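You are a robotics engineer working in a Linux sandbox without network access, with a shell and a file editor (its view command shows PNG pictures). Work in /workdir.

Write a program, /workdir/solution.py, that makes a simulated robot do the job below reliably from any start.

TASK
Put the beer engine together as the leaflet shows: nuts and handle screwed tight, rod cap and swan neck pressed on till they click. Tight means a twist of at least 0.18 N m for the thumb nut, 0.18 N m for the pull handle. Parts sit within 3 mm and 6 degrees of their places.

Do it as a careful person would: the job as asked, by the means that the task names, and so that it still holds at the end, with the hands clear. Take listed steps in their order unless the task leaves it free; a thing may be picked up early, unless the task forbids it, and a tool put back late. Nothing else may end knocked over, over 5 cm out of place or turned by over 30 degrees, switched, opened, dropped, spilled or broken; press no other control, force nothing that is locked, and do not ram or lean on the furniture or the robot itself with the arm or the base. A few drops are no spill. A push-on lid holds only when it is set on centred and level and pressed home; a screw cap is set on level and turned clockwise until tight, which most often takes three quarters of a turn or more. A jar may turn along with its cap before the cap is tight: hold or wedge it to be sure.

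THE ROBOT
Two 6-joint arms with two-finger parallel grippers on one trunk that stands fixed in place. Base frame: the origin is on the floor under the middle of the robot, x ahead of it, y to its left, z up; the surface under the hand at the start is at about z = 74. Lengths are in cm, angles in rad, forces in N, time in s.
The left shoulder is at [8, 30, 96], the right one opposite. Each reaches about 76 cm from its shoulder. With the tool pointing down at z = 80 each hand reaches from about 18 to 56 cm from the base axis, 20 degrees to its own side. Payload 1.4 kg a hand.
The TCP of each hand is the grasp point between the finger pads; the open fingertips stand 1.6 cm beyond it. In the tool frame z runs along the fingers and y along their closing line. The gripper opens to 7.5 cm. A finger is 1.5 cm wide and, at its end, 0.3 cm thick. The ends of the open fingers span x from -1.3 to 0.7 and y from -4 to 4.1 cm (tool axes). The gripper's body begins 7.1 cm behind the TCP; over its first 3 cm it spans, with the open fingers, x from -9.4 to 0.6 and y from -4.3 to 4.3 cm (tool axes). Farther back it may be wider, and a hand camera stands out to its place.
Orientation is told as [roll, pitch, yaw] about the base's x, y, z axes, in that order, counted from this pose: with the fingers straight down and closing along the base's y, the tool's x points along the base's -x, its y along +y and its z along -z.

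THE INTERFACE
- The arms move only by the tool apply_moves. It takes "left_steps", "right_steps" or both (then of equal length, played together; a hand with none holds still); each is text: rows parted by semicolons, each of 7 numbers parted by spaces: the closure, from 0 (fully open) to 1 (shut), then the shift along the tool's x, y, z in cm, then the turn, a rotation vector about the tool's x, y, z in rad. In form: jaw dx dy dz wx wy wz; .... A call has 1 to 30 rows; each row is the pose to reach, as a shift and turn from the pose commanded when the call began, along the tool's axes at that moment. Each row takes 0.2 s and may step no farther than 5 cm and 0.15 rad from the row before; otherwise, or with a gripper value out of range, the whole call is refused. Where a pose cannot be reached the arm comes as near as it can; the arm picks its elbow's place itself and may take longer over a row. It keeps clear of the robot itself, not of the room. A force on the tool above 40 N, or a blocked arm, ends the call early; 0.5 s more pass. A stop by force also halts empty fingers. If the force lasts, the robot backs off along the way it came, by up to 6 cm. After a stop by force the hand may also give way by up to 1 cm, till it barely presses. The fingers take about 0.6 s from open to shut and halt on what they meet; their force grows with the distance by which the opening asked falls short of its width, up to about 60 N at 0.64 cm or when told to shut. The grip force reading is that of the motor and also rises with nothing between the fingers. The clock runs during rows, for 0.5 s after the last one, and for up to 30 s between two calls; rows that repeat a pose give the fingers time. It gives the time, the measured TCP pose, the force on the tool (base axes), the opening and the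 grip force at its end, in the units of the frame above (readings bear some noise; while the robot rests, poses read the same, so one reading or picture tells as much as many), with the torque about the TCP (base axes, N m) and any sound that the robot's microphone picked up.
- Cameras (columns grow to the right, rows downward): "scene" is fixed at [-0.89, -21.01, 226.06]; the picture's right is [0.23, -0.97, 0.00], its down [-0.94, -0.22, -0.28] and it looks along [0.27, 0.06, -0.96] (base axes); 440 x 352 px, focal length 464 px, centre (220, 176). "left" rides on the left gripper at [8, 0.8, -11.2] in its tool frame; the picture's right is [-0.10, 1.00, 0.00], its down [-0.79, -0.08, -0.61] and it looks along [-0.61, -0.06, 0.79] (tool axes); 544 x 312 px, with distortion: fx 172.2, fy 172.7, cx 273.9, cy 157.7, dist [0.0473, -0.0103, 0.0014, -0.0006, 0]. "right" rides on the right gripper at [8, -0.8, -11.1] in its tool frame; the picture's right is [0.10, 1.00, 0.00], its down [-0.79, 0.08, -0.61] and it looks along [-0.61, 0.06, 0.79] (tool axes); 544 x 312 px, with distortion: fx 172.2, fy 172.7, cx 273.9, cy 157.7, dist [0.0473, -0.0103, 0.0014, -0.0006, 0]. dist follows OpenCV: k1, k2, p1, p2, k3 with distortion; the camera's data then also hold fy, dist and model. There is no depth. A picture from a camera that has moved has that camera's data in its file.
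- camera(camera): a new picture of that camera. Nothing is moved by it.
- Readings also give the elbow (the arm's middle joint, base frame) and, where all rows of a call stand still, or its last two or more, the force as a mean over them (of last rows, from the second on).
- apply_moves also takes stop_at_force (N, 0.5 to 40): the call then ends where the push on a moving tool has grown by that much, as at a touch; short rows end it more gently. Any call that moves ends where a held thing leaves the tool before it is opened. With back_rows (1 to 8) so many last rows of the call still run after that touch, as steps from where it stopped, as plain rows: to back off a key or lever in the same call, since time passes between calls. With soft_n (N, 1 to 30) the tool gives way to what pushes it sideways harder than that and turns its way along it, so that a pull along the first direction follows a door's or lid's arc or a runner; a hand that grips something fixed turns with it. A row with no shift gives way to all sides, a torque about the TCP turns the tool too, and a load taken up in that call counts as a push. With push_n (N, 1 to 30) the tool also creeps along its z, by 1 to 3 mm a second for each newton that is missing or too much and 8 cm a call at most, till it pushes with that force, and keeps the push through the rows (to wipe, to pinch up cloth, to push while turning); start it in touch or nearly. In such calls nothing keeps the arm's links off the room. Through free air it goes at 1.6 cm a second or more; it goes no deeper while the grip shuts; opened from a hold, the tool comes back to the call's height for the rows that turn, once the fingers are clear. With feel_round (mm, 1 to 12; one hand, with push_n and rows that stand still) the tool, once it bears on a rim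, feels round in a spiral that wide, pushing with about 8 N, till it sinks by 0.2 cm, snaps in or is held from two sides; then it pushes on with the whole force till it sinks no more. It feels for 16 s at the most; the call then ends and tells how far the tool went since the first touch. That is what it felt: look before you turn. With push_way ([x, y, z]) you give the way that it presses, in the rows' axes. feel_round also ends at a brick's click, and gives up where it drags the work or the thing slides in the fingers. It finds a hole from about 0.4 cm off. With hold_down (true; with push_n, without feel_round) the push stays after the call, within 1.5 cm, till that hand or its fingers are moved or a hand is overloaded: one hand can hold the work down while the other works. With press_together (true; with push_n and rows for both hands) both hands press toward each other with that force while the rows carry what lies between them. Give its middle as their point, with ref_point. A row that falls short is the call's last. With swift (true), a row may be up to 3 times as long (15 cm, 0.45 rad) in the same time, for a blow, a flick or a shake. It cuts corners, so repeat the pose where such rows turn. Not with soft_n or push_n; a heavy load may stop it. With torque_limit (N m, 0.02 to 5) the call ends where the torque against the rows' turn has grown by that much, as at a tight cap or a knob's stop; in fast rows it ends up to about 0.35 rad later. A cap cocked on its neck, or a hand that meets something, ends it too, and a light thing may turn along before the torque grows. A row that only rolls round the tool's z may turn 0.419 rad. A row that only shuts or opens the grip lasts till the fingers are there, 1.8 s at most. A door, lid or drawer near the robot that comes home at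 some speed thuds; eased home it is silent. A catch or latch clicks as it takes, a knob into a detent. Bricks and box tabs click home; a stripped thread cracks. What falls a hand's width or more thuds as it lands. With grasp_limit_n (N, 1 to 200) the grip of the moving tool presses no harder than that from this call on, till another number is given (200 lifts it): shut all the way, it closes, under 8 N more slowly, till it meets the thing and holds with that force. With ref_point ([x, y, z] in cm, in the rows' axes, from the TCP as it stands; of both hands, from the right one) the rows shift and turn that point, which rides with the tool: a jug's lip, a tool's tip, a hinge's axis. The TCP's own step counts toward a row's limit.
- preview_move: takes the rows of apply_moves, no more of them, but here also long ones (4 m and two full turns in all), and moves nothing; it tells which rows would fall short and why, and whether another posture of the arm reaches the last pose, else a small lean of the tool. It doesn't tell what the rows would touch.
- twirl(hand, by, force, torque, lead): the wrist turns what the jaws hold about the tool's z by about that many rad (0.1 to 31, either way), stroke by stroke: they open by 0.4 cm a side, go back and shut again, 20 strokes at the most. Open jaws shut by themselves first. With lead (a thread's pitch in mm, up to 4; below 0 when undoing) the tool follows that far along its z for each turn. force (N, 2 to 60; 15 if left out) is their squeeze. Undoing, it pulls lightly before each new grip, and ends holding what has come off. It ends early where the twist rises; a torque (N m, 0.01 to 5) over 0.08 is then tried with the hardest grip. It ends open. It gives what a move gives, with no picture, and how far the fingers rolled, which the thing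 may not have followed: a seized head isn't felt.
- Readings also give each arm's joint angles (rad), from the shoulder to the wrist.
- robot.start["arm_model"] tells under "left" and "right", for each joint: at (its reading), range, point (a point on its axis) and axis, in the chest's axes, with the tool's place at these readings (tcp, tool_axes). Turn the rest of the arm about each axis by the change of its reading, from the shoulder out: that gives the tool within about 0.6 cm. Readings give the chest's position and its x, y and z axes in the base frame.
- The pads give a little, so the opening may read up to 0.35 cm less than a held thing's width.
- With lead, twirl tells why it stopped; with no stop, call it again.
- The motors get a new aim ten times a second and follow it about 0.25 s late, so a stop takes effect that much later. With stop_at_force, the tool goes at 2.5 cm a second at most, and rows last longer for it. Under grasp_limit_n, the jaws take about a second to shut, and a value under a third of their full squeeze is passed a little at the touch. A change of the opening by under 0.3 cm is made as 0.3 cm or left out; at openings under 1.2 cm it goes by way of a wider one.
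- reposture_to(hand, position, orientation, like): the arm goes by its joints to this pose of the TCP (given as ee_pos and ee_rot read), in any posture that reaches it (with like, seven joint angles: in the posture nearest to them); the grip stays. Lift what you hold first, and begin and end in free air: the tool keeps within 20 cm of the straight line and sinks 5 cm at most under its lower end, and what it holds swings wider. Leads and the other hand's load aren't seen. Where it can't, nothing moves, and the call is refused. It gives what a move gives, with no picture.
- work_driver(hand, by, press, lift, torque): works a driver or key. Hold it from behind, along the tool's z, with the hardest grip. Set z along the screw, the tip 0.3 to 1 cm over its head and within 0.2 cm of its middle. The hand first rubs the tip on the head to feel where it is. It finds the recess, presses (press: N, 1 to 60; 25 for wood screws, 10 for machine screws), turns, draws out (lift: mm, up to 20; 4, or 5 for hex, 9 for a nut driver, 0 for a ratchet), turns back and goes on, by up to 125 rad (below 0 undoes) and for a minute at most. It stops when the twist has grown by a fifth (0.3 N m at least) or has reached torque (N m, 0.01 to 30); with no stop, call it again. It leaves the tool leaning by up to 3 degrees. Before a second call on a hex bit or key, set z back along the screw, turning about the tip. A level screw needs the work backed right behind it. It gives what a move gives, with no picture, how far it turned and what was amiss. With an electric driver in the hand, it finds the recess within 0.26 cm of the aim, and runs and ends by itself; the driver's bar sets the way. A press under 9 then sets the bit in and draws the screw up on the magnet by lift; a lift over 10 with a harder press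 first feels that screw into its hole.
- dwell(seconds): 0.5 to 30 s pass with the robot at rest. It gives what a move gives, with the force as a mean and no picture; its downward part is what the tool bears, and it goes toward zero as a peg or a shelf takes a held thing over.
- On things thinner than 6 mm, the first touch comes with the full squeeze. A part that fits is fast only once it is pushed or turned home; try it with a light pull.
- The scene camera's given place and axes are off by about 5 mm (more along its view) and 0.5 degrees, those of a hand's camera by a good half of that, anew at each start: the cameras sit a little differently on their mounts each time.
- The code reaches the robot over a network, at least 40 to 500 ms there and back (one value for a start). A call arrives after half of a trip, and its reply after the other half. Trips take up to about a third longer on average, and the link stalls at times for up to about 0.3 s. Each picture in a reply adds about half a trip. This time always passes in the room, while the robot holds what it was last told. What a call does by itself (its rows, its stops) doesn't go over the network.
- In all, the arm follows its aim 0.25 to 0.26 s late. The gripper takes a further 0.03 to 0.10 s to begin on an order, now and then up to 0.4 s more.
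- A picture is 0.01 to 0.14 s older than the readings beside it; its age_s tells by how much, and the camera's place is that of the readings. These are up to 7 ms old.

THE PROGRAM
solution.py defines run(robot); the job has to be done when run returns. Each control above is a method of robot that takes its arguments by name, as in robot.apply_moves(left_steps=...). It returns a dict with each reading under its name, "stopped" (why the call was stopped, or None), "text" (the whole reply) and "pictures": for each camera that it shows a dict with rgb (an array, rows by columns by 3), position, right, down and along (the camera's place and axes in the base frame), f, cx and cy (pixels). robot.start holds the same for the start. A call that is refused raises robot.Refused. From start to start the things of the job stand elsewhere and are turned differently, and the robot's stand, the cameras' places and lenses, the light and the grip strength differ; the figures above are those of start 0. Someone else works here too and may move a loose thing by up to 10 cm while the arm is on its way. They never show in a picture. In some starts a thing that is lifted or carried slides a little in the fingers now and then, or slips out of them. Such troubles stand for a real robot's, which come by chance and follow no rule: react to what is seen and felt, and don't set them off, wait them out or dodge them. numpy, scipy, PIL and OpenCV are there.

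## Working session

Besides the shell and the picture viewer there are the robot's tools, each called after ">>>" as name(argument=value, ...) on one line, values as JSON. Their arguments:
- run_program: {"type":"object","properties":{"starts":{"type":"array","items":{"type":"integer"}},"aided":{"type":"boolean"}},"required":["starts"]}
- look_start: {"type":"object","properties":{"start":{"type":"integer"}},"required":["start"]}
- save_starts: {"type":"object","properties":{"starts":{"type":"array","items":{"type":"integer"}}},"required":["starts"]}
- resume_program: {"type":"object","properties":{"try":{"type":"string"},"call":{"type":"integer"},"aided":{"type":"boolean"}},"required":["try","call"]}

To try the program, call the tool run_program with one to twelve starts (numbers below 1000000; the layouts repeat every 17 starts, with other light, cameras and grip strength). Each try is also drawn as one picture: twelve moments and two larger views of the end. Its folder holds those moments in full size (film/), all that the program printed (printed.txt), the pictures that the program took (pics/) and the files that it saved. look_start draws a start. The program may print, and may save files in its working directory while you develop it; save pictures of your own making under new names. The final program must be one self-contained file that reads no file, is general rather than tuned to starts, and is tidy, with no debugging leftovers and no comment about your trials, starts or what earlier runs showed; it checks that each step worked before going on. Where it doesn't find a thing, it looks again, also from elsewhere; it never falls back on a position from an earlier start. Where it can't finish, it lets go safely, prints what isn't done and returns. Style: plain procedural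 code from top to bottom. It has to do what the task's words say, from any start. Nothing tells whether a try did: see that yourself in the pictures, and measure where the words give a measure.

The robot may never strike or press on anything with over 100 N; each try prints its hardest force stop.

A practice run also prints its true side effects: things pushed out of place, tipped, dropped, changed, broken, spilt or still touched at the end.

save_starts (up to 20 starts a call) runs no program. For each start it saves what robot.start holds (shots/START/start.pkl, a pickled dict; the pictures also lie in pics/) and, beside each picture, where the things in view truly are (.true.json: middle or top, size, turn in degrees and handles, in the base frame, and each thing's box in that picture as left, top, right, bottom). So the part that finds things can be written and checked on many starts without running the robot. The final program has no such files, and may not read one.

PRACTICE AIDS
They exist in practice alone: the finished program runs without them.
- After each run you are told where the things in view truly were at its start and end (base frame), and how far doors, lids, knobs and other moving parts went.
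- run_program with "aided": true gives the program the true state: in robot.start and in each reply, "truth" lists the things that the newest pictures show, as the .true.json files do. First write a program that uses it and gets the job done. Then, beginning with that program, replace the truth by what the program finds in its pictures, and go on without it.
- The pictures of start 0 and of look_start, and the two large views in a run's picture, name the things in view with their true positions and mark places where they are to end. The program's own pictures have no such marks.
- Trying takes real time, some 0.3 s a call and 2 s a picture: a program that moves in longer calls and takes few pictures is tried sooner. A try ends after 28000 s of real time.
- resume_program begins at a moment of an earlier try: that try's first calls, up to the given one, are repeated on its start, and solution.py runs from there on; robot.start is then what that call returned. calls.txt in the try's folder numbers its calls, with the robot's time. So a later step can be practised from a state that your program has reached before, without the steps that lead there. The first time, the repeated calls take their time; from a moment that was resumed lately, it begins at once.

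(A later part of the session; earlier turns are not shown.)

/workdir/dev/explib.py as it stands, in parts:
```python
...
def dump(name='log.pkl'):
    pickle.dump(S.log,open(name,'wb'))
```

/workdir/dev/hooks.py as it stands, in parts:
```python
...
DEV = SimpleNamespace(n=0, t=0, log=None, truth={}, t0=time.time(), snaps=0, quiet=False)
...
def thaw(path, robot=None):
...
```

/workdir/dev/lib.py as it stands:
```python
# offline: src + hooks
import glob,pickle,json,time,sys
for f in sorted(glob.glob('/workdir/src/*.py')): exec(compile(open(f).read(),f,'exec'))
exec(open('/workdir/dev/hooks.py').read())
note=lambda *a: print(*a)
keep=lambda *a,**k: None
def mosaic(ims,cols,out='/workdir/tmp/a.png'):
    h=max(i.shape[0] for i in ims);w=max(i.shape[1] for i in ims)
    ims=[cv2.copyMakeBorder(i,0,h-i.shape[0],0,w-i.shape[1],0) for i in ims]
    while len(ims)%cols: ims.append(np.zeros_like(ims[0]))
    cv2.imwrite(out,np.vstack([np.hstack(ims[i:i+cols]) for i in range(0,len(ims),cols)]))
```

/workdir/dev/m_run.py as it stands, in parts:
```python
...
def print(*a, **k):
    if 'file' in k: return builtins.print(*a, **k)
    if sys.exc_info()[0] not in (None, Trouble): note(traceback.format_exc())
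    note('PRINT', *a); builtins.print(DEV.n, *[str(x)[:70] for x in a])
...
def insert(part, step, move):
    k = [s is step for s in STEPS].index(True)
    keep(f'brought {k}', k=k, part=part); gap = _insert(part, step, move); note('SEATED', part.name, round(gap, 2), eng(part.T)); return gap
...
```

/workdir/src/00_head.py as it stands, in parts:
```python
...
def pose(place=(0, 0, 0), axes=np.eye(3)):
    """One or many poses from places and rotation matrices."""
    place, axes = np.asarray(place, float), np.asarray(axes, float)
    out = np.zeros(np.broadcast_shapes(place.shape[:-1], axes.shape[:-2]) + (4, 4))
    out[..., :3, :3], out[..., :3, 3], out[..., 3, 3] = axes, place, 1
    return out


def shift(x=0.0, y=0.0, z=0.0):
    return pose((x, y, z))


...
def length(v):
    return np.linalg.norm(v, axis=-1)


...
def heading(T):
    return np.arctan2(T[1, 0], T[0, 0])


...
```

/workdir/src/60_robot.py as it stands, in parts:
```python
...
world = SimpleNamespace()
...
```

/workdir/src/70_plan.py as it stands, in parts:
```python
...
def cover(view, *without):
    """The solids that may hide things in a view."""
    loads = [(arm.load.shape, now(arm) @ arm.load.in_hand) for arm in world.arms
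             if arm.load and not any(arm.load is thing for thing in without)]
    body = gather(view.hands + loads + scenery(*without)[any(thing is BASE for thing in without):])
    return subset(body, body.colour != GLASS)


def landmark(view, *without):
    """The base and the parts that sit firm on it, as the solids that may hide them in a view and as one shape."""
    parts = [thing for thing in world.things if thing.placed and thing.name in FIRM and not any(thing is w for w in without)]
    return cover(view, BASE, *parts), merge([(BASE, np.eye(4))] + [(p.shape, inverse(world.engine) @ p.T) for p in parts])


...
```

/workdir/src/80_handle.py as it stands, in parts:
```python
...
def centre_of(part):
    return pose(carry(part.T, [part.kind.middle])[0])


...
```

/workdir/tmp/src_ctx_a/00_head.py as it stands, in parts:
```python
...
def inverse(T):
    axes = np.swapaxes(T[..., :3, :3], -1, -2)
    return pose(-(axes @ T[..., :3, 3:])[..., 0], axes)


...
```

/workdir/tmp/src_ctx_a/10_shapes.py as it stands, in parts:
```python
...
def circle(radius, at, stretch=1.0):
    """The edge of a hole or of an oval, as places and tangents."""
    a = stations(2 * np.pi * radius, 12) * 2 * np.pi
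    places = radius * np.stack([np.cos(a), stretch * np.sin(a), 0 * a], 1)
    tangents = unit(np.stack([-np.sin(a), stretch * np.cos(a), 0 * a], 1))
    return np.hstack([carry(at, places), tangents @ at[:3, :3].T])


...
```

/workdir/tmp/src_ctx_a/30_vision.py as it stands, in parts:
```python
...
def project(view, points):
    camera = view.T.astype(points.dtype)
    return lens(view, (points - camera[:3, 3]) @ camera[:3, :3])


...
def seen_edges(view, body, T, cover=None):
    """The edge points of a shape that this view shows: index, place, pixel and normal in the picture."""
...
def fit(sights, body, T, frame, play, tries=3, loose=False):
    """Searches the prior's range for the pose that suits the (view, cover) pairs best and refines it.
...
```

View /workdir/tmp/a.png

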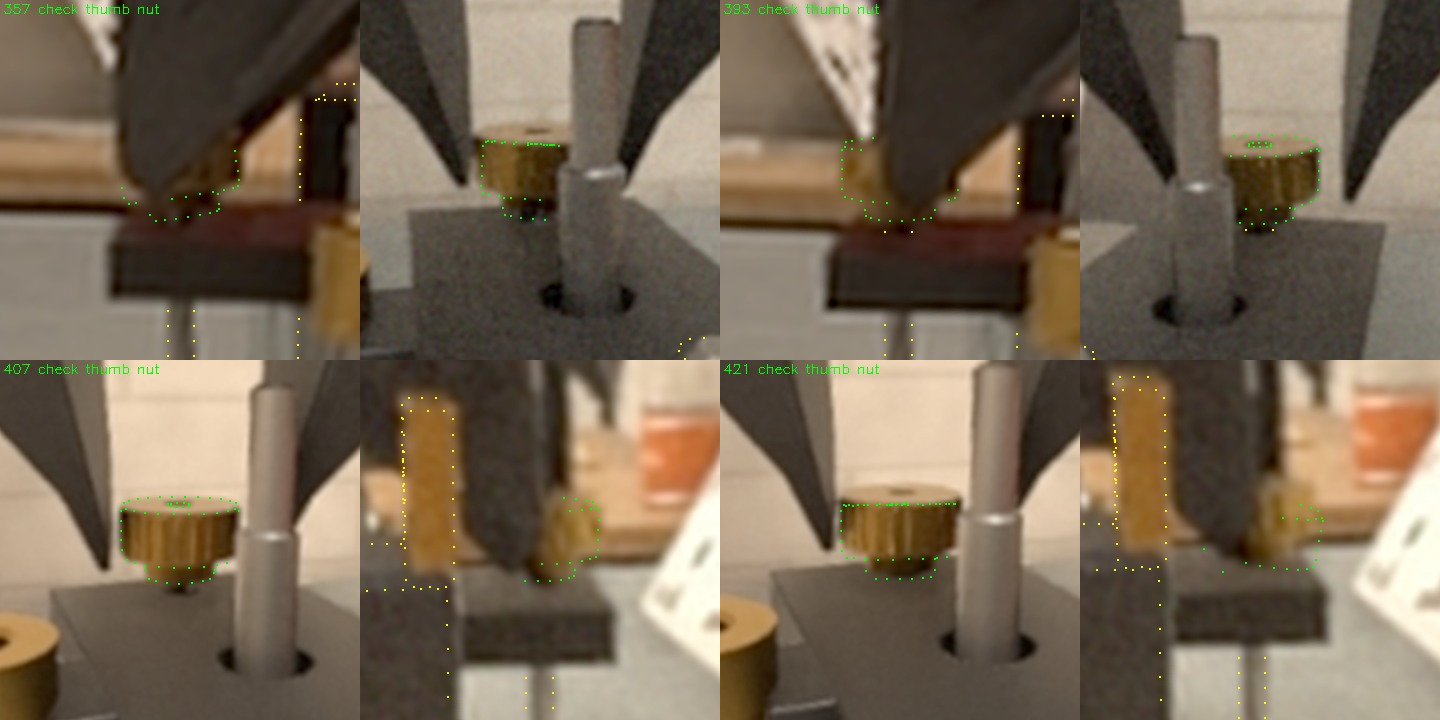

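```bash
cd /workdir && cat > tmp/ask.py <<'E'
import sys; sys.path.insert(0,'dev')
from lib import *
rows=[]
for f in sorted(glob.glob('runs/047_start*/ck/*v_check*.pkl')):
    d=thaw(f); part,views=d['part'],d['views']
    ts=[t for t in DEV.last if t['name']==part.name]
    if not ts: continue
    t=min(ts,key=lambda t: length(t['centre']-centre_of(part)[:3,3]))
    seat=world.engine@part.seat; off=inverse(seat)@part.T
    T=seat@shift(z=off[2,3] if part.name in('thumb nut','pull handle') else 0)
    sights=[(v,cover(v,part)) for v in views]
    a=fit(sights, part.shape, T, T @ pose(part.kind.middle), (0.12, 0.12, 0.22, 0.03, 0.03, 0.03), 5, True)
    b=fit(sights, part.shape, T, T, (0.25, 0.25, 0.5, 0.13, 0.13, 0.06), 8, True)
    oa,ob=inverse(seat)@a.T,inverse(seat)@b.T
    rows.append((part.name,f.split('/')[1][9:],d['n'],a.score,b.score,a.count,np.degrees(np.arccos(min(oa[2,2],1))),np.degrees(np.arccos(min(ob[2,2],1))),t['tilt'],oa[:3,3],t['centre'][2],np.degrees(heading(oa)),t['yaw']))
pickle.dump(rows,open('tmp/ask.pkl','wb'))
for r in sorted(rows,key=lambda r:r[0]):
    if r[4]>r[3]+.05 or r[8]>3: print(r[0],r[1],r[2],'%.2f %.2f n%d tilt %.0f %.0f true %d'%r[3:9],r[9])
E
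OMP_NUM_THREADS=1 timeout 560 python3 tmp/ask.py
```

```text
gland bush 17 650 0.26 0.38 n56 tilt 0 5 true 0 [ 0.01  0.02 -0.02]
gland bush 27 769 0.20 0.27 n46 tilt 0 2 true 1 [ 0.   -0.    0.07]
inlet poppet 28 217 0.35 0.40 n134 tilt 1 4 true 0 [ 0.   -0.01 -0.03]
inlet poppet 33 130 0.33 0.39 n137 tilt 0 3 true 0 [-0.05  0.01 -0.05]
pivot pin 17 1058 0.42 0.44 n78 tilt 0 1 true 90 [0.03 0.01 0.07]
pivot pin 19 723 0.52 0.51 n78 tilt 1 1 true 90 [ 0.07 -0.03  0.12]
pivot pin 20 917 0.41 0.39 n70 tilt 0 0 true 90 [0.01 0.   0.11]
pivot pin 24 1219 0.34 0.34 n85 tilt 1 1 true 92 [ 0.02 -0.03  0.08]
pivot pin 26 1010 0.42 0.44 n77 tilt 0 0 true 90 [-0.   -0.02  0.02]
pivot pin 27 936 0.38 0.38 n86 tilt 0 0 true 90 [-0.03  0.02  0.17]
pivot pin 28 915 0.42 0.46 n88 tilt 0 1 true 90 [0.01 0.01 0.3 ]
pivot pin 29 883 0.43 0.43 n76 tilt 0 1 true 90 [0.01 0.01 0.02]
pivot pin 31 1780 0.35 0.36 n90 tilt 0 0 true 90 [ 0.01 -0.01  0.15]
pivot pin 32 1157 0.38 0.40 n76 tilt 0 1 true 90 [-0.02  0.   -0.04]
pivot pin 33 1051 0.39 0.38 n79 tilt 0 1 true 90 [ 0.01 -0.    0.09]
pump clip 17 1205 0.29 0.34 n216 tilt 1 5 true 5 [ 0.04 -0.02  0.21]
pump clip 20 1131 0.33 0.38 n326 tilt 1 3 true 6 [-0.05  0.04  0.11]
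pump clip 24 1370 0.33 0.47 n301 tilt 1 6 true 5 [-0.05  0.05  0.08]
pump clip 26 1554 0.40 0.49 n168 tilt 2 6 true 4 [-0.01  0.12  0.05]
pump clip 27 1082 0.36 0.49 n293 tilt 1 5 true 4 [ 0.02 -0.09  0.1 ]
pump clip 28 1066 0.36 0.38 n228 tilt 1 5 true 5 [-0.06  0.01  0.04]
pump clip 32 1358 0.39 0.50 n256 tilt 0 6 true 6 [ 0.03 -0.07  0.09]
pump clip 33 1216 0.31 0.37 n297 tilt 1 6 true 6 [ 0.02  0.06 -0.01]
pump cylinder 24 323 0.46 0.45 n154 tilt 0 0 true 180 [0.02 0.03 0.02]
sealing ring 29 101 0.19 0.55 n84 tilt 1 21 true 21 [-0.01 -0.04 -0.27]
sealing ring 29 109 0.17 0.31 n65 tilt 1 5 true 21 [-0.02 -0.02 -0.28]
sealing ring 29 117 0.14 0.47 n67 tilt 1 17 true 18 [-0.02 -0.02 -0.26]
sealing ring 29 125 0.13 0.49 n68 tilt 0 17 true 18 [-0.01 -0.    0.01]
swan neck 32 1309 0.41 0.52 n341 tilt 1 5 true 0 [ 0.07  0.   -0.04]
thumb nut 20 337 0.32 0.45 n81 tilt 0 5 true 0 [-0.03 -0.01  0.35]
thumb nut 20 352 0.32 0.47 n85 tilt 0 5 true 0 [-0.04  0.01  0.16]
thumb nut 20 358 0.34 0.47 n81 tilt 0 6 true 0 [-0.04  0.02  0.21]
thumb nut 20 364 0.36 0.44 n105 tilt 0 7 true 0 [-0.04  0.    0.18]
thumb nut 21 406 0.32 0.37 n90 tilt 0 7 true 0 [ 0.03  0.01 -0.13]
thumb nut 24 806 0.34 0.46 n81 tilt 0 5 true 0 [-0.02  0.02  0.  ]
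thumb nut 24 938 0.40 0.49 n96 tilt 0 6 true 0 [-0.05 -0.    0.03]
thumb nut 26 419 0.28 0.38 n95 tilt 0 8 true 0 [ 0.01 -0.01 -0.08]
thumb nut 26 551 0.34 0.49 n66 tilt 0 5 true 0 [ 0.01 -0.    0.09]
thumb nut 26 726 0.37 0.43 n124 tilt 0 6 true 0 [ 0.01 -0.01  0.02]
thumb nut 27 421 0.29 0.38 n87 tilt 0 10 true 0 [-0.01  0.02  0.15]
thumb nut 27 457 0.35 0.42 n106 tilt 0 5 true 0 [-0.   -0.01  0.15]
thumb nut 29 357 0.30 0.40 n60 tilt 0 11 true 0 [ 0.03 -0.01  0.42]
thumb nut 29 375 0.32 0.41 n92 tilt 0 10 true 0 [-0.03  0.02  0.46]
thumb nut 31 430 0.35 0.40 n73 tilt 0 1 true 0 [-0.01  0.01  0.62]
thumb nut 31 444 0.38 0.44 n69 tilt 1 3 true 0 [-0.02 -0.    0.44]
thumb nut 31 458 0.34 0.46 n74 tilt 1 4 true 0 [-0.    0.    0.17]
thumb nut 31 465 0.39 0.47 n76 tilt 1 4 true 0 [-0.03  0.    0.16]
thumb nut 31 471 0.34 0.42 n97 tilt 0 5 true 0 [-0.02  0.    0.21]
thumb nut 31 540 0.31 0.38 n129 tilt 0 2 true 0 [-0.06 -0.01  0.1 ]
thumb nut 31 601 0.30 0.41 n54 tilt 0 5 true 0 [-0.01  0.    0.1 ]
thumb nut 31 854 0.30 0.39 n55 tilt 0 5 true 0 [-0.03 -0.    0.07]
thumb nut 31 1010 0.27 0.43 n49 tilt 0 6 true 0 [-0.02 -0.   -0.08]
thumb nut 31 1164 0.25 0.41 n49 tilt 0 5 true 0 [-0.02 -0.   -0.07]
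thumb nut 31 1328 0.26 0.38 n56 tilt 0 5 true 0 [-0.03 -0.02  0.01]
thumb nut 32 642 0.38 0.48 n106 tilt 0 6 true 0 [-0.03  0.01  0.27]
thumb nut 32 659 0.33 0.39 n121 tilt 0 1 true 0 [0.09 0.02 0.13]
thumb nut 33 586 0.27 0.34 n83 tilt 0 1 true 0 [-0.04  0.02  0.68]
```

```bash
cd /workdir && python3 dev/lg.py 47:24 437 600 | grep -v "torque grew\|load" | cut -c1-130 | head -50
```

```text
== 047_start24
437 CHECK cylinder head [-.05 .02 9.74] z[-.2 1.1] yaw0.4 sc [.52 .36] e-t [.42 .48 .03] tt 0 z [83.7, 86.3]
437 STEP 5 thumb nut (390, 176)
437 PLAN thumb nut right score .30 final True width 2.6 tilt 50 az 10 G [-.66 . 1.9]
453 INHAND thumb nut [-.08 . .] [-. .1 .]
453 m [.12 3.91 13.81] z[-.5 1.] yaw100.6 sc [.4 .43 .46 .27] e-t [.32 .48 -.] tt 1 z [87.7, 89.4] 
456 m [.17 4.05 12.9] z[-.3 .5] yaw100.4 sc [.42 .39 .45 .16] e-t [.35 .53 -.01] tt 1 z [86.9, 88.5] 
459 m [-.11 4.27 12.9] z[.2 .1] yaw100.2 sc [.4 .4 .45 .17] e-t [.37 .51 -.01] tt 0 z [86.9, 88.5] 
462 m [-.14 4.33 12.91] z[.2 .2] yaw100.2 sc [.39 .41 .45 .16] e-t [.32 .53 -.] tt 0 z [86.9, 88.5] 
469 m [-.01 4.16 12.6] z[-1.2 5.6] yaw99.4 sc [.41 .52 .45 .15] e-t [.23 .43 -.11] tt 1 z [86.6, 88.3] 
472 m [-.11 4.36 12.68] z[.5 .1] yaw100.0 sc [.4 .51 .45 .11] e-t [.16 .5 -.23] tt 4 z [86.7, 88.6] 
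477 m [-.18 4.88 12.68] z[.3 -2.1] yaw99.4 sc [.39 .53 .43 .14] e-t [.25 .48 -.23] tt 6 z [86.7, 88.7] 
480 m [.02 4.36 12.98] z[-.4 -.3] yaw99.7 sc [.41 .52 .44 .13] e-t [.25 .49 -.23] tt 4 z [87.1, 88.9] 
489 m [-.07 4.33 12.62] z[-.3 -1.2] yaw99.8 sc [.43 .6 .44 .08] e-t [.31 .47 -.09] tt 1 z [86.7, 88.3] 
492 m [-.07 4.11 12.84] z[-.2 .1] yaw100.2 sc [.42 .6 .45 .09] e-t [.3 .47 -.07] tt 2 z [86.9, 88.6] 
495 m [-.09 4.36 12.92] z[-. .] yaw100.1 sc [.4 .64 .45 .09] e-t [.35 .49 -.09] tt 2 z [87.0, 88.6] 
495 PRINT thumb nut: the thumb nut does not find its way in
510 PLAN thumb nut right score .26 final True width 2.6 tilt 70 az 10 G [-1.11 . 1.6]
525 INHAND thumb nut [.09 . .05] [-. -.3 -.]
525 m [.06 3.95 13.72] z[-.5 .4] yaw100.7 sc [.42 .38 .36 .1] e-t [.45 .55 -.09] tt 1 z [87.8, 89.4] 
528 m [.25 4.11 12.84] z[-.2 .5] yaw100.2 sc [.41 .3 .36 .06] e-t [.52 .46 -.07] tt 1 z [86.8, 88.5] 
531 m [.14 4.29 12.95] z[.2 -.3] yaw100.0 sc [.47 .34 .35 .05] e-t [.48 .47 -.06] tt 1 z [86.9, 88.6] 
534 m [-.02 4.34 12.84] z[.1 -.4] yaw100.0 sc [.43 .29 .36 .06] e-t [.43 .53 -.07] tt 1 z [86.8, 88.5] 
542 m [-.04 4.35 11.98] z[.2 -.6] yaw100.0 sc [.45 . .38 .13] e-t [.43 .54 -.03] tt 0 z [86.0, 87.6] 
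542 SEATED thumb nut .67 [-.04 4.35 11.98] z[.2 -.6] yaw100.0
550 m [-. 4.4 12.01] z[-.2 -1.1] yaw98.8 sc [.48 . .38 .13] e-t [.48 .51 -.] tt 0 z [86.0, 87.6] 
554 CHECK thumb nut [.01 4.4 11.95] z[-.3 -1.1] yaw98.8 sc [.15 .32] e-t [.48 .5 -.06] tt 0 z [86.0, 87.6]
569 CHECK thumb nut [-. 4.33 11.75] z[. -.] yaw100.0 sc [.03 .] e-t [.43 .51 -.06] tt 0 z [85.8, 87.4]
569 PRINT thumb nut: the thumb nut is not on its thread
579 ATSEAT thumb nut [.12 4.34 11.81] z[.1 -.1] yaw-.0 score .37 merit .40 e-t [.42 .51 -.5] tt 0 z [85.8, 87.4]
579 AGAIN thumb nut [61.7 -2.1 86.6] tilt 0 yaw -89 merit .29 sure True err [.4 .4 -.] tt 0 yaw -53.0 placed True
587 CHECK thumb nut [.11 4.36 11.72] z[.1 -.1] yaw-.0 sc [.24 .] e-t [.44 .39 -.09] tt 0 z [85.8, 87.4]
```

```bash
cd /workdir && python3 dev/lg.py 47:33 1216 1700 | grep -v "torque grew\|load" | cut -c1-130 | head -56;  python3 dev/lg.py 47:20 1225 1400 | grep -v "torque grew\|load" | cut -c1-130 | head
```

```text
== 047_start33
1216 CHECK pump clip [8.57 .06 15.9] z[-.1 -.8] yaw0.1 sc [.19 .42] e-t [.44 -.36 -.21] tt 6 z [89.9, 98.7]
1216 STEP 14 pull handle (404, 221)
1216 PLAN pull handle right score 1.10 final True width 3.64 tilt 65 az 30 G [-.72 . 13.51]
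1217  . r 14 at [12.35 -8.65 22.5] F [-1 -1 0] w 5.07  the held thing left the tool
1217 PRINT pull handle: the right arm  the held thing left the tool
1249 engine seen left None
1249 engine seen right None
1249 engine seen left None
1249 engine seen right None
1255 AGAIN pull handle [60.2 -52.6 85.6] tilt 0 yaw -129 merit .54 sure True err [-.1 -.5 .1] tt 0 yaw -98.0 placed False
1255 PLAN pull handle right score 1.04 final True width 3.64 tilt 90 az 35 G [-.7 . 13.2]
1270 engine seen right None
1270 INHAND pull handle [.21 .02 .21] [-.1 .3 -.3]
1270 m [8.43 .69 20.35] z[.7 -1.7] yaw129.7 sc [. .61 . .36 .63 .3] e-t [.21 -.45 .17] tt 2 z [94.1, 113.2] 
1273 m [8.66 .29 19.31] z[.2 -.8] yaw129.8 sc [.13 .61 . .35 .57 .32] e-t [.26 -.59 .04] tt 1 z [93.1, 112.2] 
1276 m [8.62 .05 19.07] z[.2 -.1] yaw130.2 sc [.2 .64 . .36 .56 .34] e-t [.22 -.65 -.01] tt 1 z [92.9, 112.0] 
1283 m [8.7 .37 18.6] z[-1. -1.4] yaw130.5 sc [.14 .56 . .35 .45 .31] e-t [.24 -.63 -.28] tt 1 z [92.7, 111.8] 
1286 m [8.81 -.17 18.95] z[-.7 .1] yaw130.1 sc [.12 .63 . .35 .57 .36] e-t [.24 -.69 .07] tt 0 z [92.8, 111.9] 
1289 m [8.59 .04 18.91] z[.3 .2] yaw129.7 sc [.14 .64 . .35 .56 .35] e-t [.26 -.63 .04] tt 1 z [92.8, 111.9] 
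1295 m [8.56 .43 18.47] z[-.4 -.8] yaw130.4 sc [.15 .61 . .35 .45 .33] e-t [.29 -.69 -.4] tt 0 z [92.8, 111.8] 
1298 m [8.56 -.05 18.91] z[-.2 .6] yaw130.0 sc [.12 .63 . .34 .55 .34] e-t [.23 -.63 .04] tt 1 z [92.8, 111.9] 
1306 m [8.48 .42 18.43] z[-. -.8] yaw130.5 sc [.14 .56 . .35 .44 .33] e-t [.27 -.67 -.45] tt 1 z [92.8, 111.8] 
1316 m [8.64 .42 18.87] z[-.3 -1.3] yaw130.0 sc [.26 .58 . .35 .56 .34] e-t [.31 -.69 -.01] tt 1 z [92.7, 111.8] 
1319 m [8.66 .28 19.07] z[.3 -.2] yaw129.7 sc [.1 .59 . .35 .57 .32] e-t [.24 -.71 -.] tt 1 z [93.0, 112.0] 
1322 m [8.6 .07 18.85] z[.1 -.1] yaw129.9 sc [.18 .6 . .35 .55 .33] e-t [.25 -.62 -.02] tt 1 z [92.7, 111.8] 
1329 m [8.56 .4 18.43] z[-.1 -1.8] yaw130.1 sc [.14 .57 . .34 .45 .31] e-t [.3 -.64 -.45] tt 2 z [92.7, 111.8] 
1339 m [8.49 .39 18.83] z[-.5 -2.1] yaw130.3 sc [.23 .56 . .35 .56 .35] e-t [.24 -.6 -.05] tt 2 z [92.7, 111.8] 
1342 m [8.65 -.04 18.9] z[-.3 .3] yaw130.2 sc [.3 .6 . .35 .56 .32] e-t [.3 -.69 .02] tt 1 z [92.8, 111.9] 
1349 m [8.37 .53 18.68] z[.5 -1.5] yaw130.2 sc [.14 .49 . .35 .52 .31] e-t [.28 -.65 -.2] tt 1 z [92.7, 111.8] 
1352 m [8.53 -.07 19.07] z[-.2 .3] yaw130.0 sc [.25 .58 . .34 .57 .32] e-t [.28 -.7 -.] tt 1 z [92.9, 112.0] 
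1355 m [8.79 .12 18.84] z[-.1 .2] yaw129.7 sc [.3 .59 . .35 .54 .34] e-t [.25 -.77 -.04] tt 1 z [92.7, 111.8] 
1365 m [8.68 .42 18.79] z[-.4 -.8] yaw130.4 sc [.16 .57 . .35 .57 .33] e-t [.28 -.62 -.09] tt 0 z [92.8, 111.8] 
1368 m [8.57 .17 18.84] z[.2 -.1] yaw130.2 sc [.29 .56 . .35 .55 .31] e-t [.25 -.7 -.04] tt 1 z [92.7, 111.8] 
1377 m [8.9 .12 18.8] z[-.6 -.4] yaw129.8 sc [.26 .58 . .34 .55 .31] e-t [.26 -.69 -.08] tt 0 z [92.8, 111.8] 
1380 m [8.7 .11 18.9] z[. .2] yaw129.8 sc [.25 .55 . .34 .54 .31] e-t [.24 -.6 .03] tt 1 z [92.8, 111.9] 
1383 m [8.65 .17 18.91] z[-. -.2] yaw129.9 sc [.14 .55 . .34 .54 .32] e-t [.23 -.55 .04] tt 1 z [92.8, 111.9] 
1393 m [8.71 .15 18.8] z[-.5 -.7] yaw129.8 sc [.29 .57 . .34 .56 .32] e-t [.24 -.62 -.07] tt 0 z [92.8, 111.8] 
1396 m [8.49 -.12 18.93] z[-. .1] yaw129.8 sc [.25 .56 . .34 .56 .32] e-t [.19 -.48 .06] tt 1 z [92.8, 111.9] 
1399 m [8.59 .14 19.06] z[.3 .1] yaw129.9 sc [.23 .55 . .34 .55 .32] e-t [.25 -.74 -.01] tt 1 z [93.0, 112.0] 
1399 PRINT pull handle: the pull handle does not find its way in
1406 engine seen right None
1406 INHAND pull handle [.25 -. -.51] [-.2 10.8 -.7]
1406 m [8.51 .66 20.53] z[1. -1.2] yaw120.1 sc [. .49 . .35 .59 .28] e-t [.25 -.58 .05] tt 1 z [94.3, 113.4] 
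1409 m [8.79 .29 19.46] z[-. -.8] yaw119.9 sc [.16 .57 . .35 .55 .3] e-t [.15 -.48 .08] tt 1 z [93.3, 112.3] 
1412 m [8.48 .14 19.06] z[.1 -.3] yaw119.8 sc [.23 .57 . .35 .56 .31] e-t [.18 -.5 -.01] tt 1 z [92.9, 112.0] 
1415 m [8.67 .17 19.] z[. -.1] yaw119.9 sc [.24 .53 . .35 .57 .31] e-t [.26 -.67 .02] tt 1 z [92.8, 111.9] 
1421 m [8.59 .37 18.84] z[.1 -1.5] yaw120.2 sc [.26 .41 . .34 .55 .3] e-t [.21 -.6 -.04] tt 1 z [92.7, 111.8] 
1424 m [8.67 .14 18.99] z[-.1 -.] yaw119.9 sc [.16 .53 . .35 .57 .31] e-t [.23 -.65 .12] tt 1 z [92.8, 111.8] 
1431 m [8.68 .39 18.88] z[-.1 -1.7] yaw120.3 sc [.18 .37 . .35 .55 .29] e-t [.21 -.66 .] tt 1 z [92.7, 111.8] 
1434 m [8.65 -.06 18.97] z[-.1 -.5] yaw120.0 sc [.23 .45 . .35 .57 .31] e-t [.26 -.53 .09] tt 0 z [92.8, 111.8] 
1437 m [8.7 .3 18.9] z[-.1 -.1] yaw119.9 sc [.24 .49 . .34 .56 .31] e-t [.19 -.58 .03] tt 1 z [92.8, 111.8] 
1444 m [8.5 .34 18.84] z[-.6 -.8] yaw120.2 sc [.19 .37 . .34 .55 .29] e-t [.2 -.5 -.04] tt 0 z [92.7, 111.8] 
1447 m [8.79 .11 18.9] z[-.3 .3] yaw119.8 sc [.41 .38 . .35 .5 .29] e-t [.15 -.44 .43] tt 1 z [92.4, 111.5] 
1450 m [8.67 .05 18.61] z[-.1 .4] yaw119.7 sc [.2 .39 . .34 .52 .28] e-t [.11 -.35 .34] tt 1 z [92.1, 111.2] 
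1460 m [8.93 .22 17.91] z[-.8 -.6] yaw120.1 sc [.33 .43 . .35 .53 .29] e-t [.22 -.59 .13] tt 0 z [91.7, 110.7] 
== 047_start20
1258 CHECK pull handle [9. .19 17.26] z[.2 -.2] yaw140.0 sc [.46 .61] e-t [.49 .07 -.02] tt 0 z [91.2, 110.2]
1258 PRINT pull handle: the pull handle is not on its seat
1266 ATSEAT pull handle [8.59 -.01 17.25] z[.2 .7] yaw-.1 score .65 merit .53 e-t [.34 .55 -.16] tt 0 z [91.2, 110.2]
1266 AGAIN pull handle [62.5 -.5 100.7] tilt 1 yaw -90 merit .00 sure True err [.5 .5 -.] tt 0 yaw -64.0 placed True
1269 engine seen right None
1274 CHECK pull handle [8.69 .06 17.02] z[.3 .1] yaw-.1 sc [.23 .7] e-t [.41 .36 -.26] tt 0 z [91.2, 110.2]
1283 CHECK pull handle [8.87 .26 17.08] z[.3 -.2] yaw140.0 sc [.19 .68] e-t [.57 .18 -.19] tt 0 z [91.2, 110.2]
1283 PRINT done
```

```bash
cd /workdir && grep -n "def landmark" -A22 src/*.py | cut -d- -f3- | cut -c1-170; cat > tmp/v.py <<'E'
import sys; sys.path.insert(0,'dev')
from lib import *
ims=[]
for pat in sys.argv[1:]:
    d=thaw(sorted(glob.glob('runs/'+pat))[0]); part,views=d['part'],d['views']
    for v in views:
        im=np.ascontiguousarray(cv2.resize(v.picture['rgb'][:,:,::-1],None,fx=1.5,fy=1.5,interpolation=cv2.INTER_CUBIC))
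        hid,body=landmark(v)
        for (b,T,c),col in (((body,world.engine,hid),(0,255,255)),((part.shape,part.T,cover(v,part)),(0,255,0))):
            _,pts,_,_=seen_edges(v,b,T,c)
            for u in project(v,pts)*1.5+.25: cv2.circle(im,(int(u[0]),int(u[1])),0,col,-1)
        ims.append(im[::-1,::-1].copy())
mosaic(ims,2)
E
OMP_NUM_THREADS=1 python3 tmp/v.py '047_start33/ck/1276_v_measure*' '047_start20/ck/1258_v_check*'
```

```text
src/70_plan.py:345:def landmark(view, *without):
    """The base and the parts that sit firm on it, as the solids that may hide them in a view and as one shape."""
    parts = [thing for thing in world.things if thing.placed and thing.name in FIRM and not any(thing is w for w in without)]
    return cover(view, BASE, *parts), merge([(BASE, np.eye(4))] + [(p.shape, inverse(world.engine) @ p.T) for p in parts])


def in_picture(arm, tools, points):
    """For each tool pose, which of the points the hand's camera shows beside the fingers."""
    u, v, depth = np.moveaxis(carry(inverse(tools @ arm.mount), points), -1, 0)
    return (np.abs(u) < 1.4 * depth) & (v > -0.8 * depth) & (v < 0.05 * depth)


def post_watcher(arm, part, places, worker_poses):
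    """Takes an arm to where its camera sees the foot of a part, at each of its places, from the working hand's side."""
    worker = other(arm)
    working = [solid for tool in worker_poses for solid in keep_out(worker, tool)] + [(part.shape, T) for T in places]
    edges = part.shape.edges[:, :3]
    foot = edges[(edges[:, 2] < edges[:, 2].min() + 2.6) | (length(edges[:, :2]) > 5)]
    points = carry(places, foot[::len(foot) // 40 + 1])
    focus = points.mean((0, 1))
    tools, eyes = viewpoints(arm, focus, (15, 19, 24, 30, 37, 44, 52), (8, 20, 33, 48),
                             gather([(obstacles(part), np.eye(4))] + working))
    eyes, index = np.unique(eyes.round(3), axis=0, return_inverse=True)
```

View /workdir/tmp/a.png

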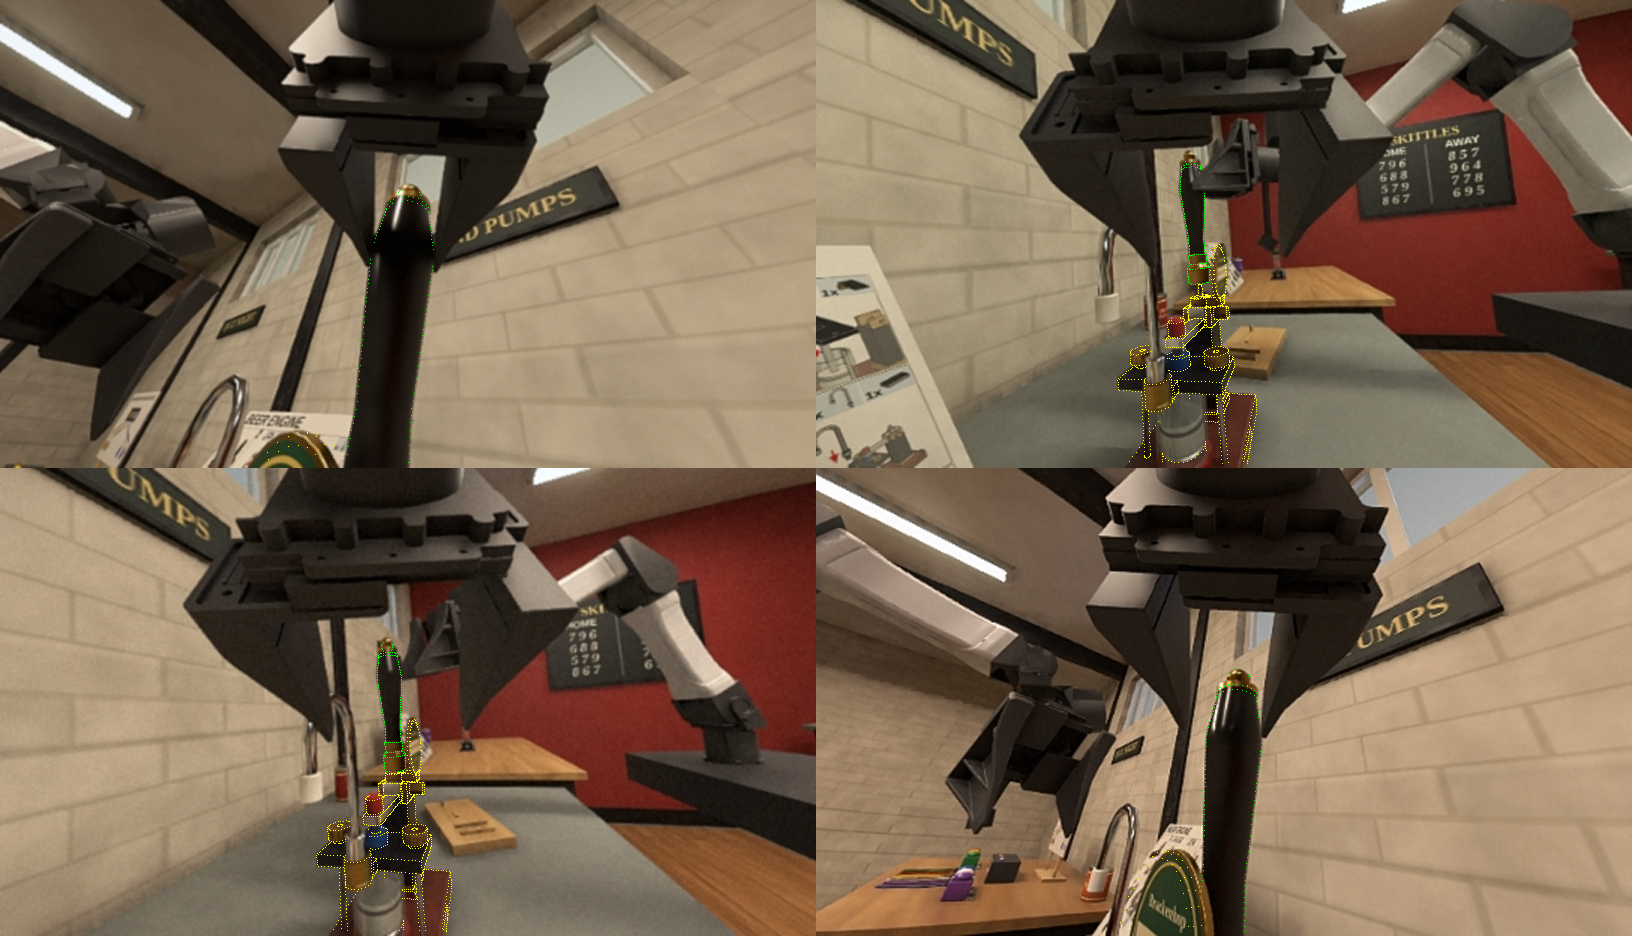

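```bash
cd /workdir && grep -h "PLAN pull" runs/047_*/log.txt | cut -c1-110; sed -n '/^def obstacles/,/^def way_points/p;/^def way_out/,/^def viewpoints/p' src/70_plan.py; grep -n "^def \|^[A-Z_]* =" src/70_plan.py | cut -c1-60 | tr '\n' ';'
```

```text
[1205 1741s 2658r] PLAN pull handle right score 1.10 final True width 3.64 tilt 55 az 30 G [-0.69  0.   13.64]
[1131 2280s 3228r] PLAN pull handle right score 1.08 final True width 3.64 tilt 80 az 50 G [-0.72  0.   13.32]
[1370 2399s 3449r] PLAN pull handle right score 1.09 final True width 3.64 tilt 65 az 40 G [-0.72  0.   13.51]
[1554 3106s 4419r] PLAN pull handle right score 1.09 final True width 3.64 tilt 70 az 40 G [-0.73  0.   13.45]
[1082 1735s 2671r] PLAN pull handle right score 1.09 final True width 3.64 tilt 65 az 50 G [-1.08  0.   13.8 ]
[1066 1968s 2883r] PLAN pull handle right score 1.10 final True width 3.64 tilt 55 az 30 G [-0.69  0.   13.64]
[1358 2370s 3384r] PLAN pull handle right score 1.10 final True width 3.64 tilt 65 az 30 G [-0.72  0.   13.51]
[1400 2456s 3481r] PLAN pull handle right score 1.10 final True width 3.64 tilt 65 az 30 G [-0.72  0.   13.51]
[1216 2187s 3289r] PLAN pull handle right score 1.10 final True width 3.64 tilt 65 az 30 G [-0.72  0.   13.51]
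[1255 2272s 3365r] PLAN pull handle right score 1.04 final True width 3.64 tilt 90 az 35 G [-0.7  0.  13.2]
def obstacles(*without, arm=None):
    """What a move has to keep clear of; with an arm given, the other arm counts too."""
    return gather([(ROOM, np.eye(4))] + scenery(*without) + (keep_out(other(arm)) if arm else []))


def part_balls(body):
    """Balls, as x, y, z and radius, that cover a part."""
    thin = body.flanks[body.flanks[:, 6] < 1]
    rims = np.vstack([outline(body, eye)[0] for eye in 1e3 * np.eye(3)[:2]])
    rims = rims[np.unique(np.round(rims / 0.9), axis=0, return_index=True)[1]]
    return np.vstack([np.column_stack([rims, np.full(len(rims), 0.1)]), thin[::3][:, [0, 1, 2, 6]]])


def clearance(arm, q, width, body, load=None, most=2.5):
    """How far the arm stays from the solids at each set of true joint angles."""
    tool = tool_at(arm, q)
    least = gaps(body, carry(tool, jaw_balls(arm, width)), arm.balls[:, 3], most)
    least = np.minimum(least, gaps(body, *limb_balls(arm, q), most))
    if load:
        balls = part_balls(load.shape)
        least = np.minimum(least, gaps(body, carry(tool @ load.in_hand, balls[:, :3]), balls[:, 3], most))
    return least


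def ease(arm, T, width, body, wanted=0.6):
    """From 0 to 1, how well the tool can stand at each of the poses."""
    q = angles(arm, T)
    free = slack(arm, q)
    good, out = np.flatnonzero(free > 0.02), np.zeros(len(T))
    if len(good):
        gap = clearance(arm, q[good], np.broadcast_to(width, len(T))[good], body, most=wanted)
        out[good] = np.sqrt(np.minimum(free[good] / 0.25, 1) * np.clip((gap - 0.08) / (wanted - 0.08), 0, 1))
    return out


def pace(A, B):
    """The way between poses, with turns counted as the distance that the hand's body goes."""
    way = untwist(inverse(A) @ B)
    return np.maximum(length(way[..., :3]), 25 * length(way[..., 3:]))


def way_points(arm, start, goal, extra):
def way_out(step):
    return (world.engine @ step.seat)[:3, 2]


def free_spots(part):
    """Places on the table, left, middle and right, with the most room for putting a part down."""
    body, spots = gather(scenery(part)), []
    for y in (24, 0, -24):
        grid = np.array([(x, y + dy, TABLE + 1.5) for x in range(31, 50, 2) for dy in range(-12, 13, 2)])
        room = gaps(body, grid[:, None], 0, 12) - length(part.kind.span[:2]) / 2
        best = np.argmax(np.minimum(room, 5) - 0.08 * length(grid[:, :2] - (39, y)))
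        if room[best] > 1:
            spots.append((*grid[best, :2], TABLE))
    return spots


def table_places(part):
    """The poses in which a part may be put down, and how steady each is."""
    kind, places, steady = part.kind, [], []
    for spot in free_spots(part):
        for number, rest in enumerate(kind.rests):
            upright = len(kind.spins) > 2 and abs(rest[2, 2]) > 0.99
            for yaw in ROUND[::72 if upright else 4]:
                places.append(pose(spot) @ yaw @ pose(-(rest @ pose(kind.middle))[:3, 3] * (1, 1, 0)) @ rest)
                steady.append(0.5 if number else 1)
    if not places:
        raise Trouble(f"no room to put the {part.name} down")
    return np.array(places), np.array(steady)[:, None]


def best_move(part, step, swivel):
    """The next move of a part toward its seat: straight there, or to a spot where it can be gripped anew.

    The hand comes to the part askew by the swivel, and the part turns into line as the jaws shut.
    """
    options, values = [], {}
    for arm in world.arms:
        G, widths, worth = grips(part.kind, arm)
        for failed in part.failures:
            worth = worth * (1 - 0.6 * (failed.arm is arm) * np.exp(-(pace(G, failed.G) / 6) ** 2))
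        askew = inverse(part.T) @ turned(part.T @ G, pose((part.T @ G @ shift(z=0.7))[:, :3, 3]), swivel)
        take = [column[0] for column in stands(arm, part, part.T[None], askew, widths, part.lift, 1.4)]
        outward = pose(1.5 * unit((part.T - arm.home)[:3, 3] + 24 * EX) * (1, 1, 0))
        take[0] *= np.where(slack(arm, angles(arm, outward @ pose(part.lift) @ take[1])) > 0, 1, 0.4) * (1 - 1.5 * abs(swivel))
        score, tools, backs = seat_stands(arm, part, step, G, widths)
        values[arm.side] = take, (score * worth).max(0), worth
        score = score * worth * take[0]
        best = np.unravel_index(score.argmax(), score.shape)
        options.append((score[best], arm, best[1], tools[best], backs[best], True))
    ideal = max(seated.max() for _, seated, _ in values.values())
    if max(option[0] for option in options) < 0.35 * ideal:
        options += detours(part, values)
    score, arm, grip, tool, back, final = max(options, key=lambda option: option[0])
    take, (G, widths, _) = values[arm.side][0], grips(part.kind, arm)
    return SimpleNamespace(arm=arm, width=widths[grip], take=take[1][grip], approach=take[2][grip], easy=take[0][grip] > 0.5,
                           place=tool @ inverse(G[grip]), G=G[grip], back=back, final=final, score=score)


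def plan_move(part, step):
    """The best next move of a part. One that is hard to get at and lies loose may be taken askew."""
    moves = [best_move(part, step, 0)]
    for swivel in (0.15, 0.27, 0.38):
        if not any(move.easy for move in moves) and len(part.kind.spins) <= 2 and length(part.lift) < 2.6:
            moves += [best_move(part, step, swivel), best_move(part, step, -swivel)]
    move = max(moves, key=lambda move: move.score)
    if move.score <= 0:
        raise Trouble(f"no grip brings the {part.name} to its place")
    return move


def detours(part, values):
    """For each arm, the best move to a spot on the table from where one or two more moves reach the seat."""
    (places, steady), tables = table_places(part), []
    for arm in world.arms:
        (take, seated, worth), (G, widths, _) = values[arm.side], grips(part.kind, arm)
        chosen = np.unique([np.argsort(-score)[:90] for score in (take[0] * worth, seated)])
        chosen = np.union1d(chosen, np.random.default_rng(2).permutation(np.flatnonzero(worth > 0.5))[:60])
        score, tools, backs = stands(arm, part, places, G[chosen], widths[chosen], 2.5 * EZ, 1.2, 3)
        tables.append((arm, chosen, score * steady, tools, backs))
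    onward = np.max([(score * values[arm.side][1][chosen]).max(1) for arm, chosen, score, _, _ in tables], 0)
    further = [(score * (score * onward[:, None]).max(0) * values[arm.side][2][chosen]).max(1)
               for arm, chosen, score, _, _ in tables]
    onward, options = np.maximum(onward, 0.4 * np.max(further, 0)), []
    for arm, chosen, score, tools, backs in tables:
        take, _, worth = values[arm.side]
        total = 0.5 * score * onward[:, None] * np.sqrt(take[0] * worth)[chosen]
        best = np.unravel_index(total.argmax(), total.shape)
        options.append((total[best], arm, chosen[best[1]], tools[best], backs[best], False))
    return options


# ---------------------------------------------------------------- planning looks

def viewpoints(arm, focus, ranges, heights, body, rolls=(0,)):
5:ROOM = shape([], unseen=box(-40, 160, -160, 160, TABLE - 4;9:def scenery(*without):;15:def keep_out(arm, T=None):;22:def obstacles(*without, arm=None):;27:def part_balls(body):;35:def clearance(arm, q, width, body, load=None, most=2.5):;46:def ease(arm, T, width, body, wanted=0.6):;57:def pace(A, B):;63:def way_points(arm, start, goal, extra):;79:def route(arm, goal, width, efforts=3):;89:def setting_out(T, start, goal):;94:def clear_way(arm, q, width, least, caution):;134:def paced(poses, gap, loaded):;142:def follow(arm, rows, width=None):;151:def travel(arm, goal, width=None):;161:def park(arm):;172:def narrow(score, check):;180:def stands(arm, part, places, G, widths, rise, wider, th;219:def seat_stands(arm, part, step, G, widths):;229:def way_out(step):;233:def free_spots(part):;245:def table_places(part):;259:def best_move(part, step, swivel):;287:def plan_move(part, step):;299:def detours(part, values):;322:def viewpoints(arm, focus, ranges, heights,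 body, rolls=;337:def cover(view, *without):;345:def landmark(view, *without):;351:def in_picture(arm, tools, points):;357:def post_watcher(arm, part, places, worker_poses):;
```

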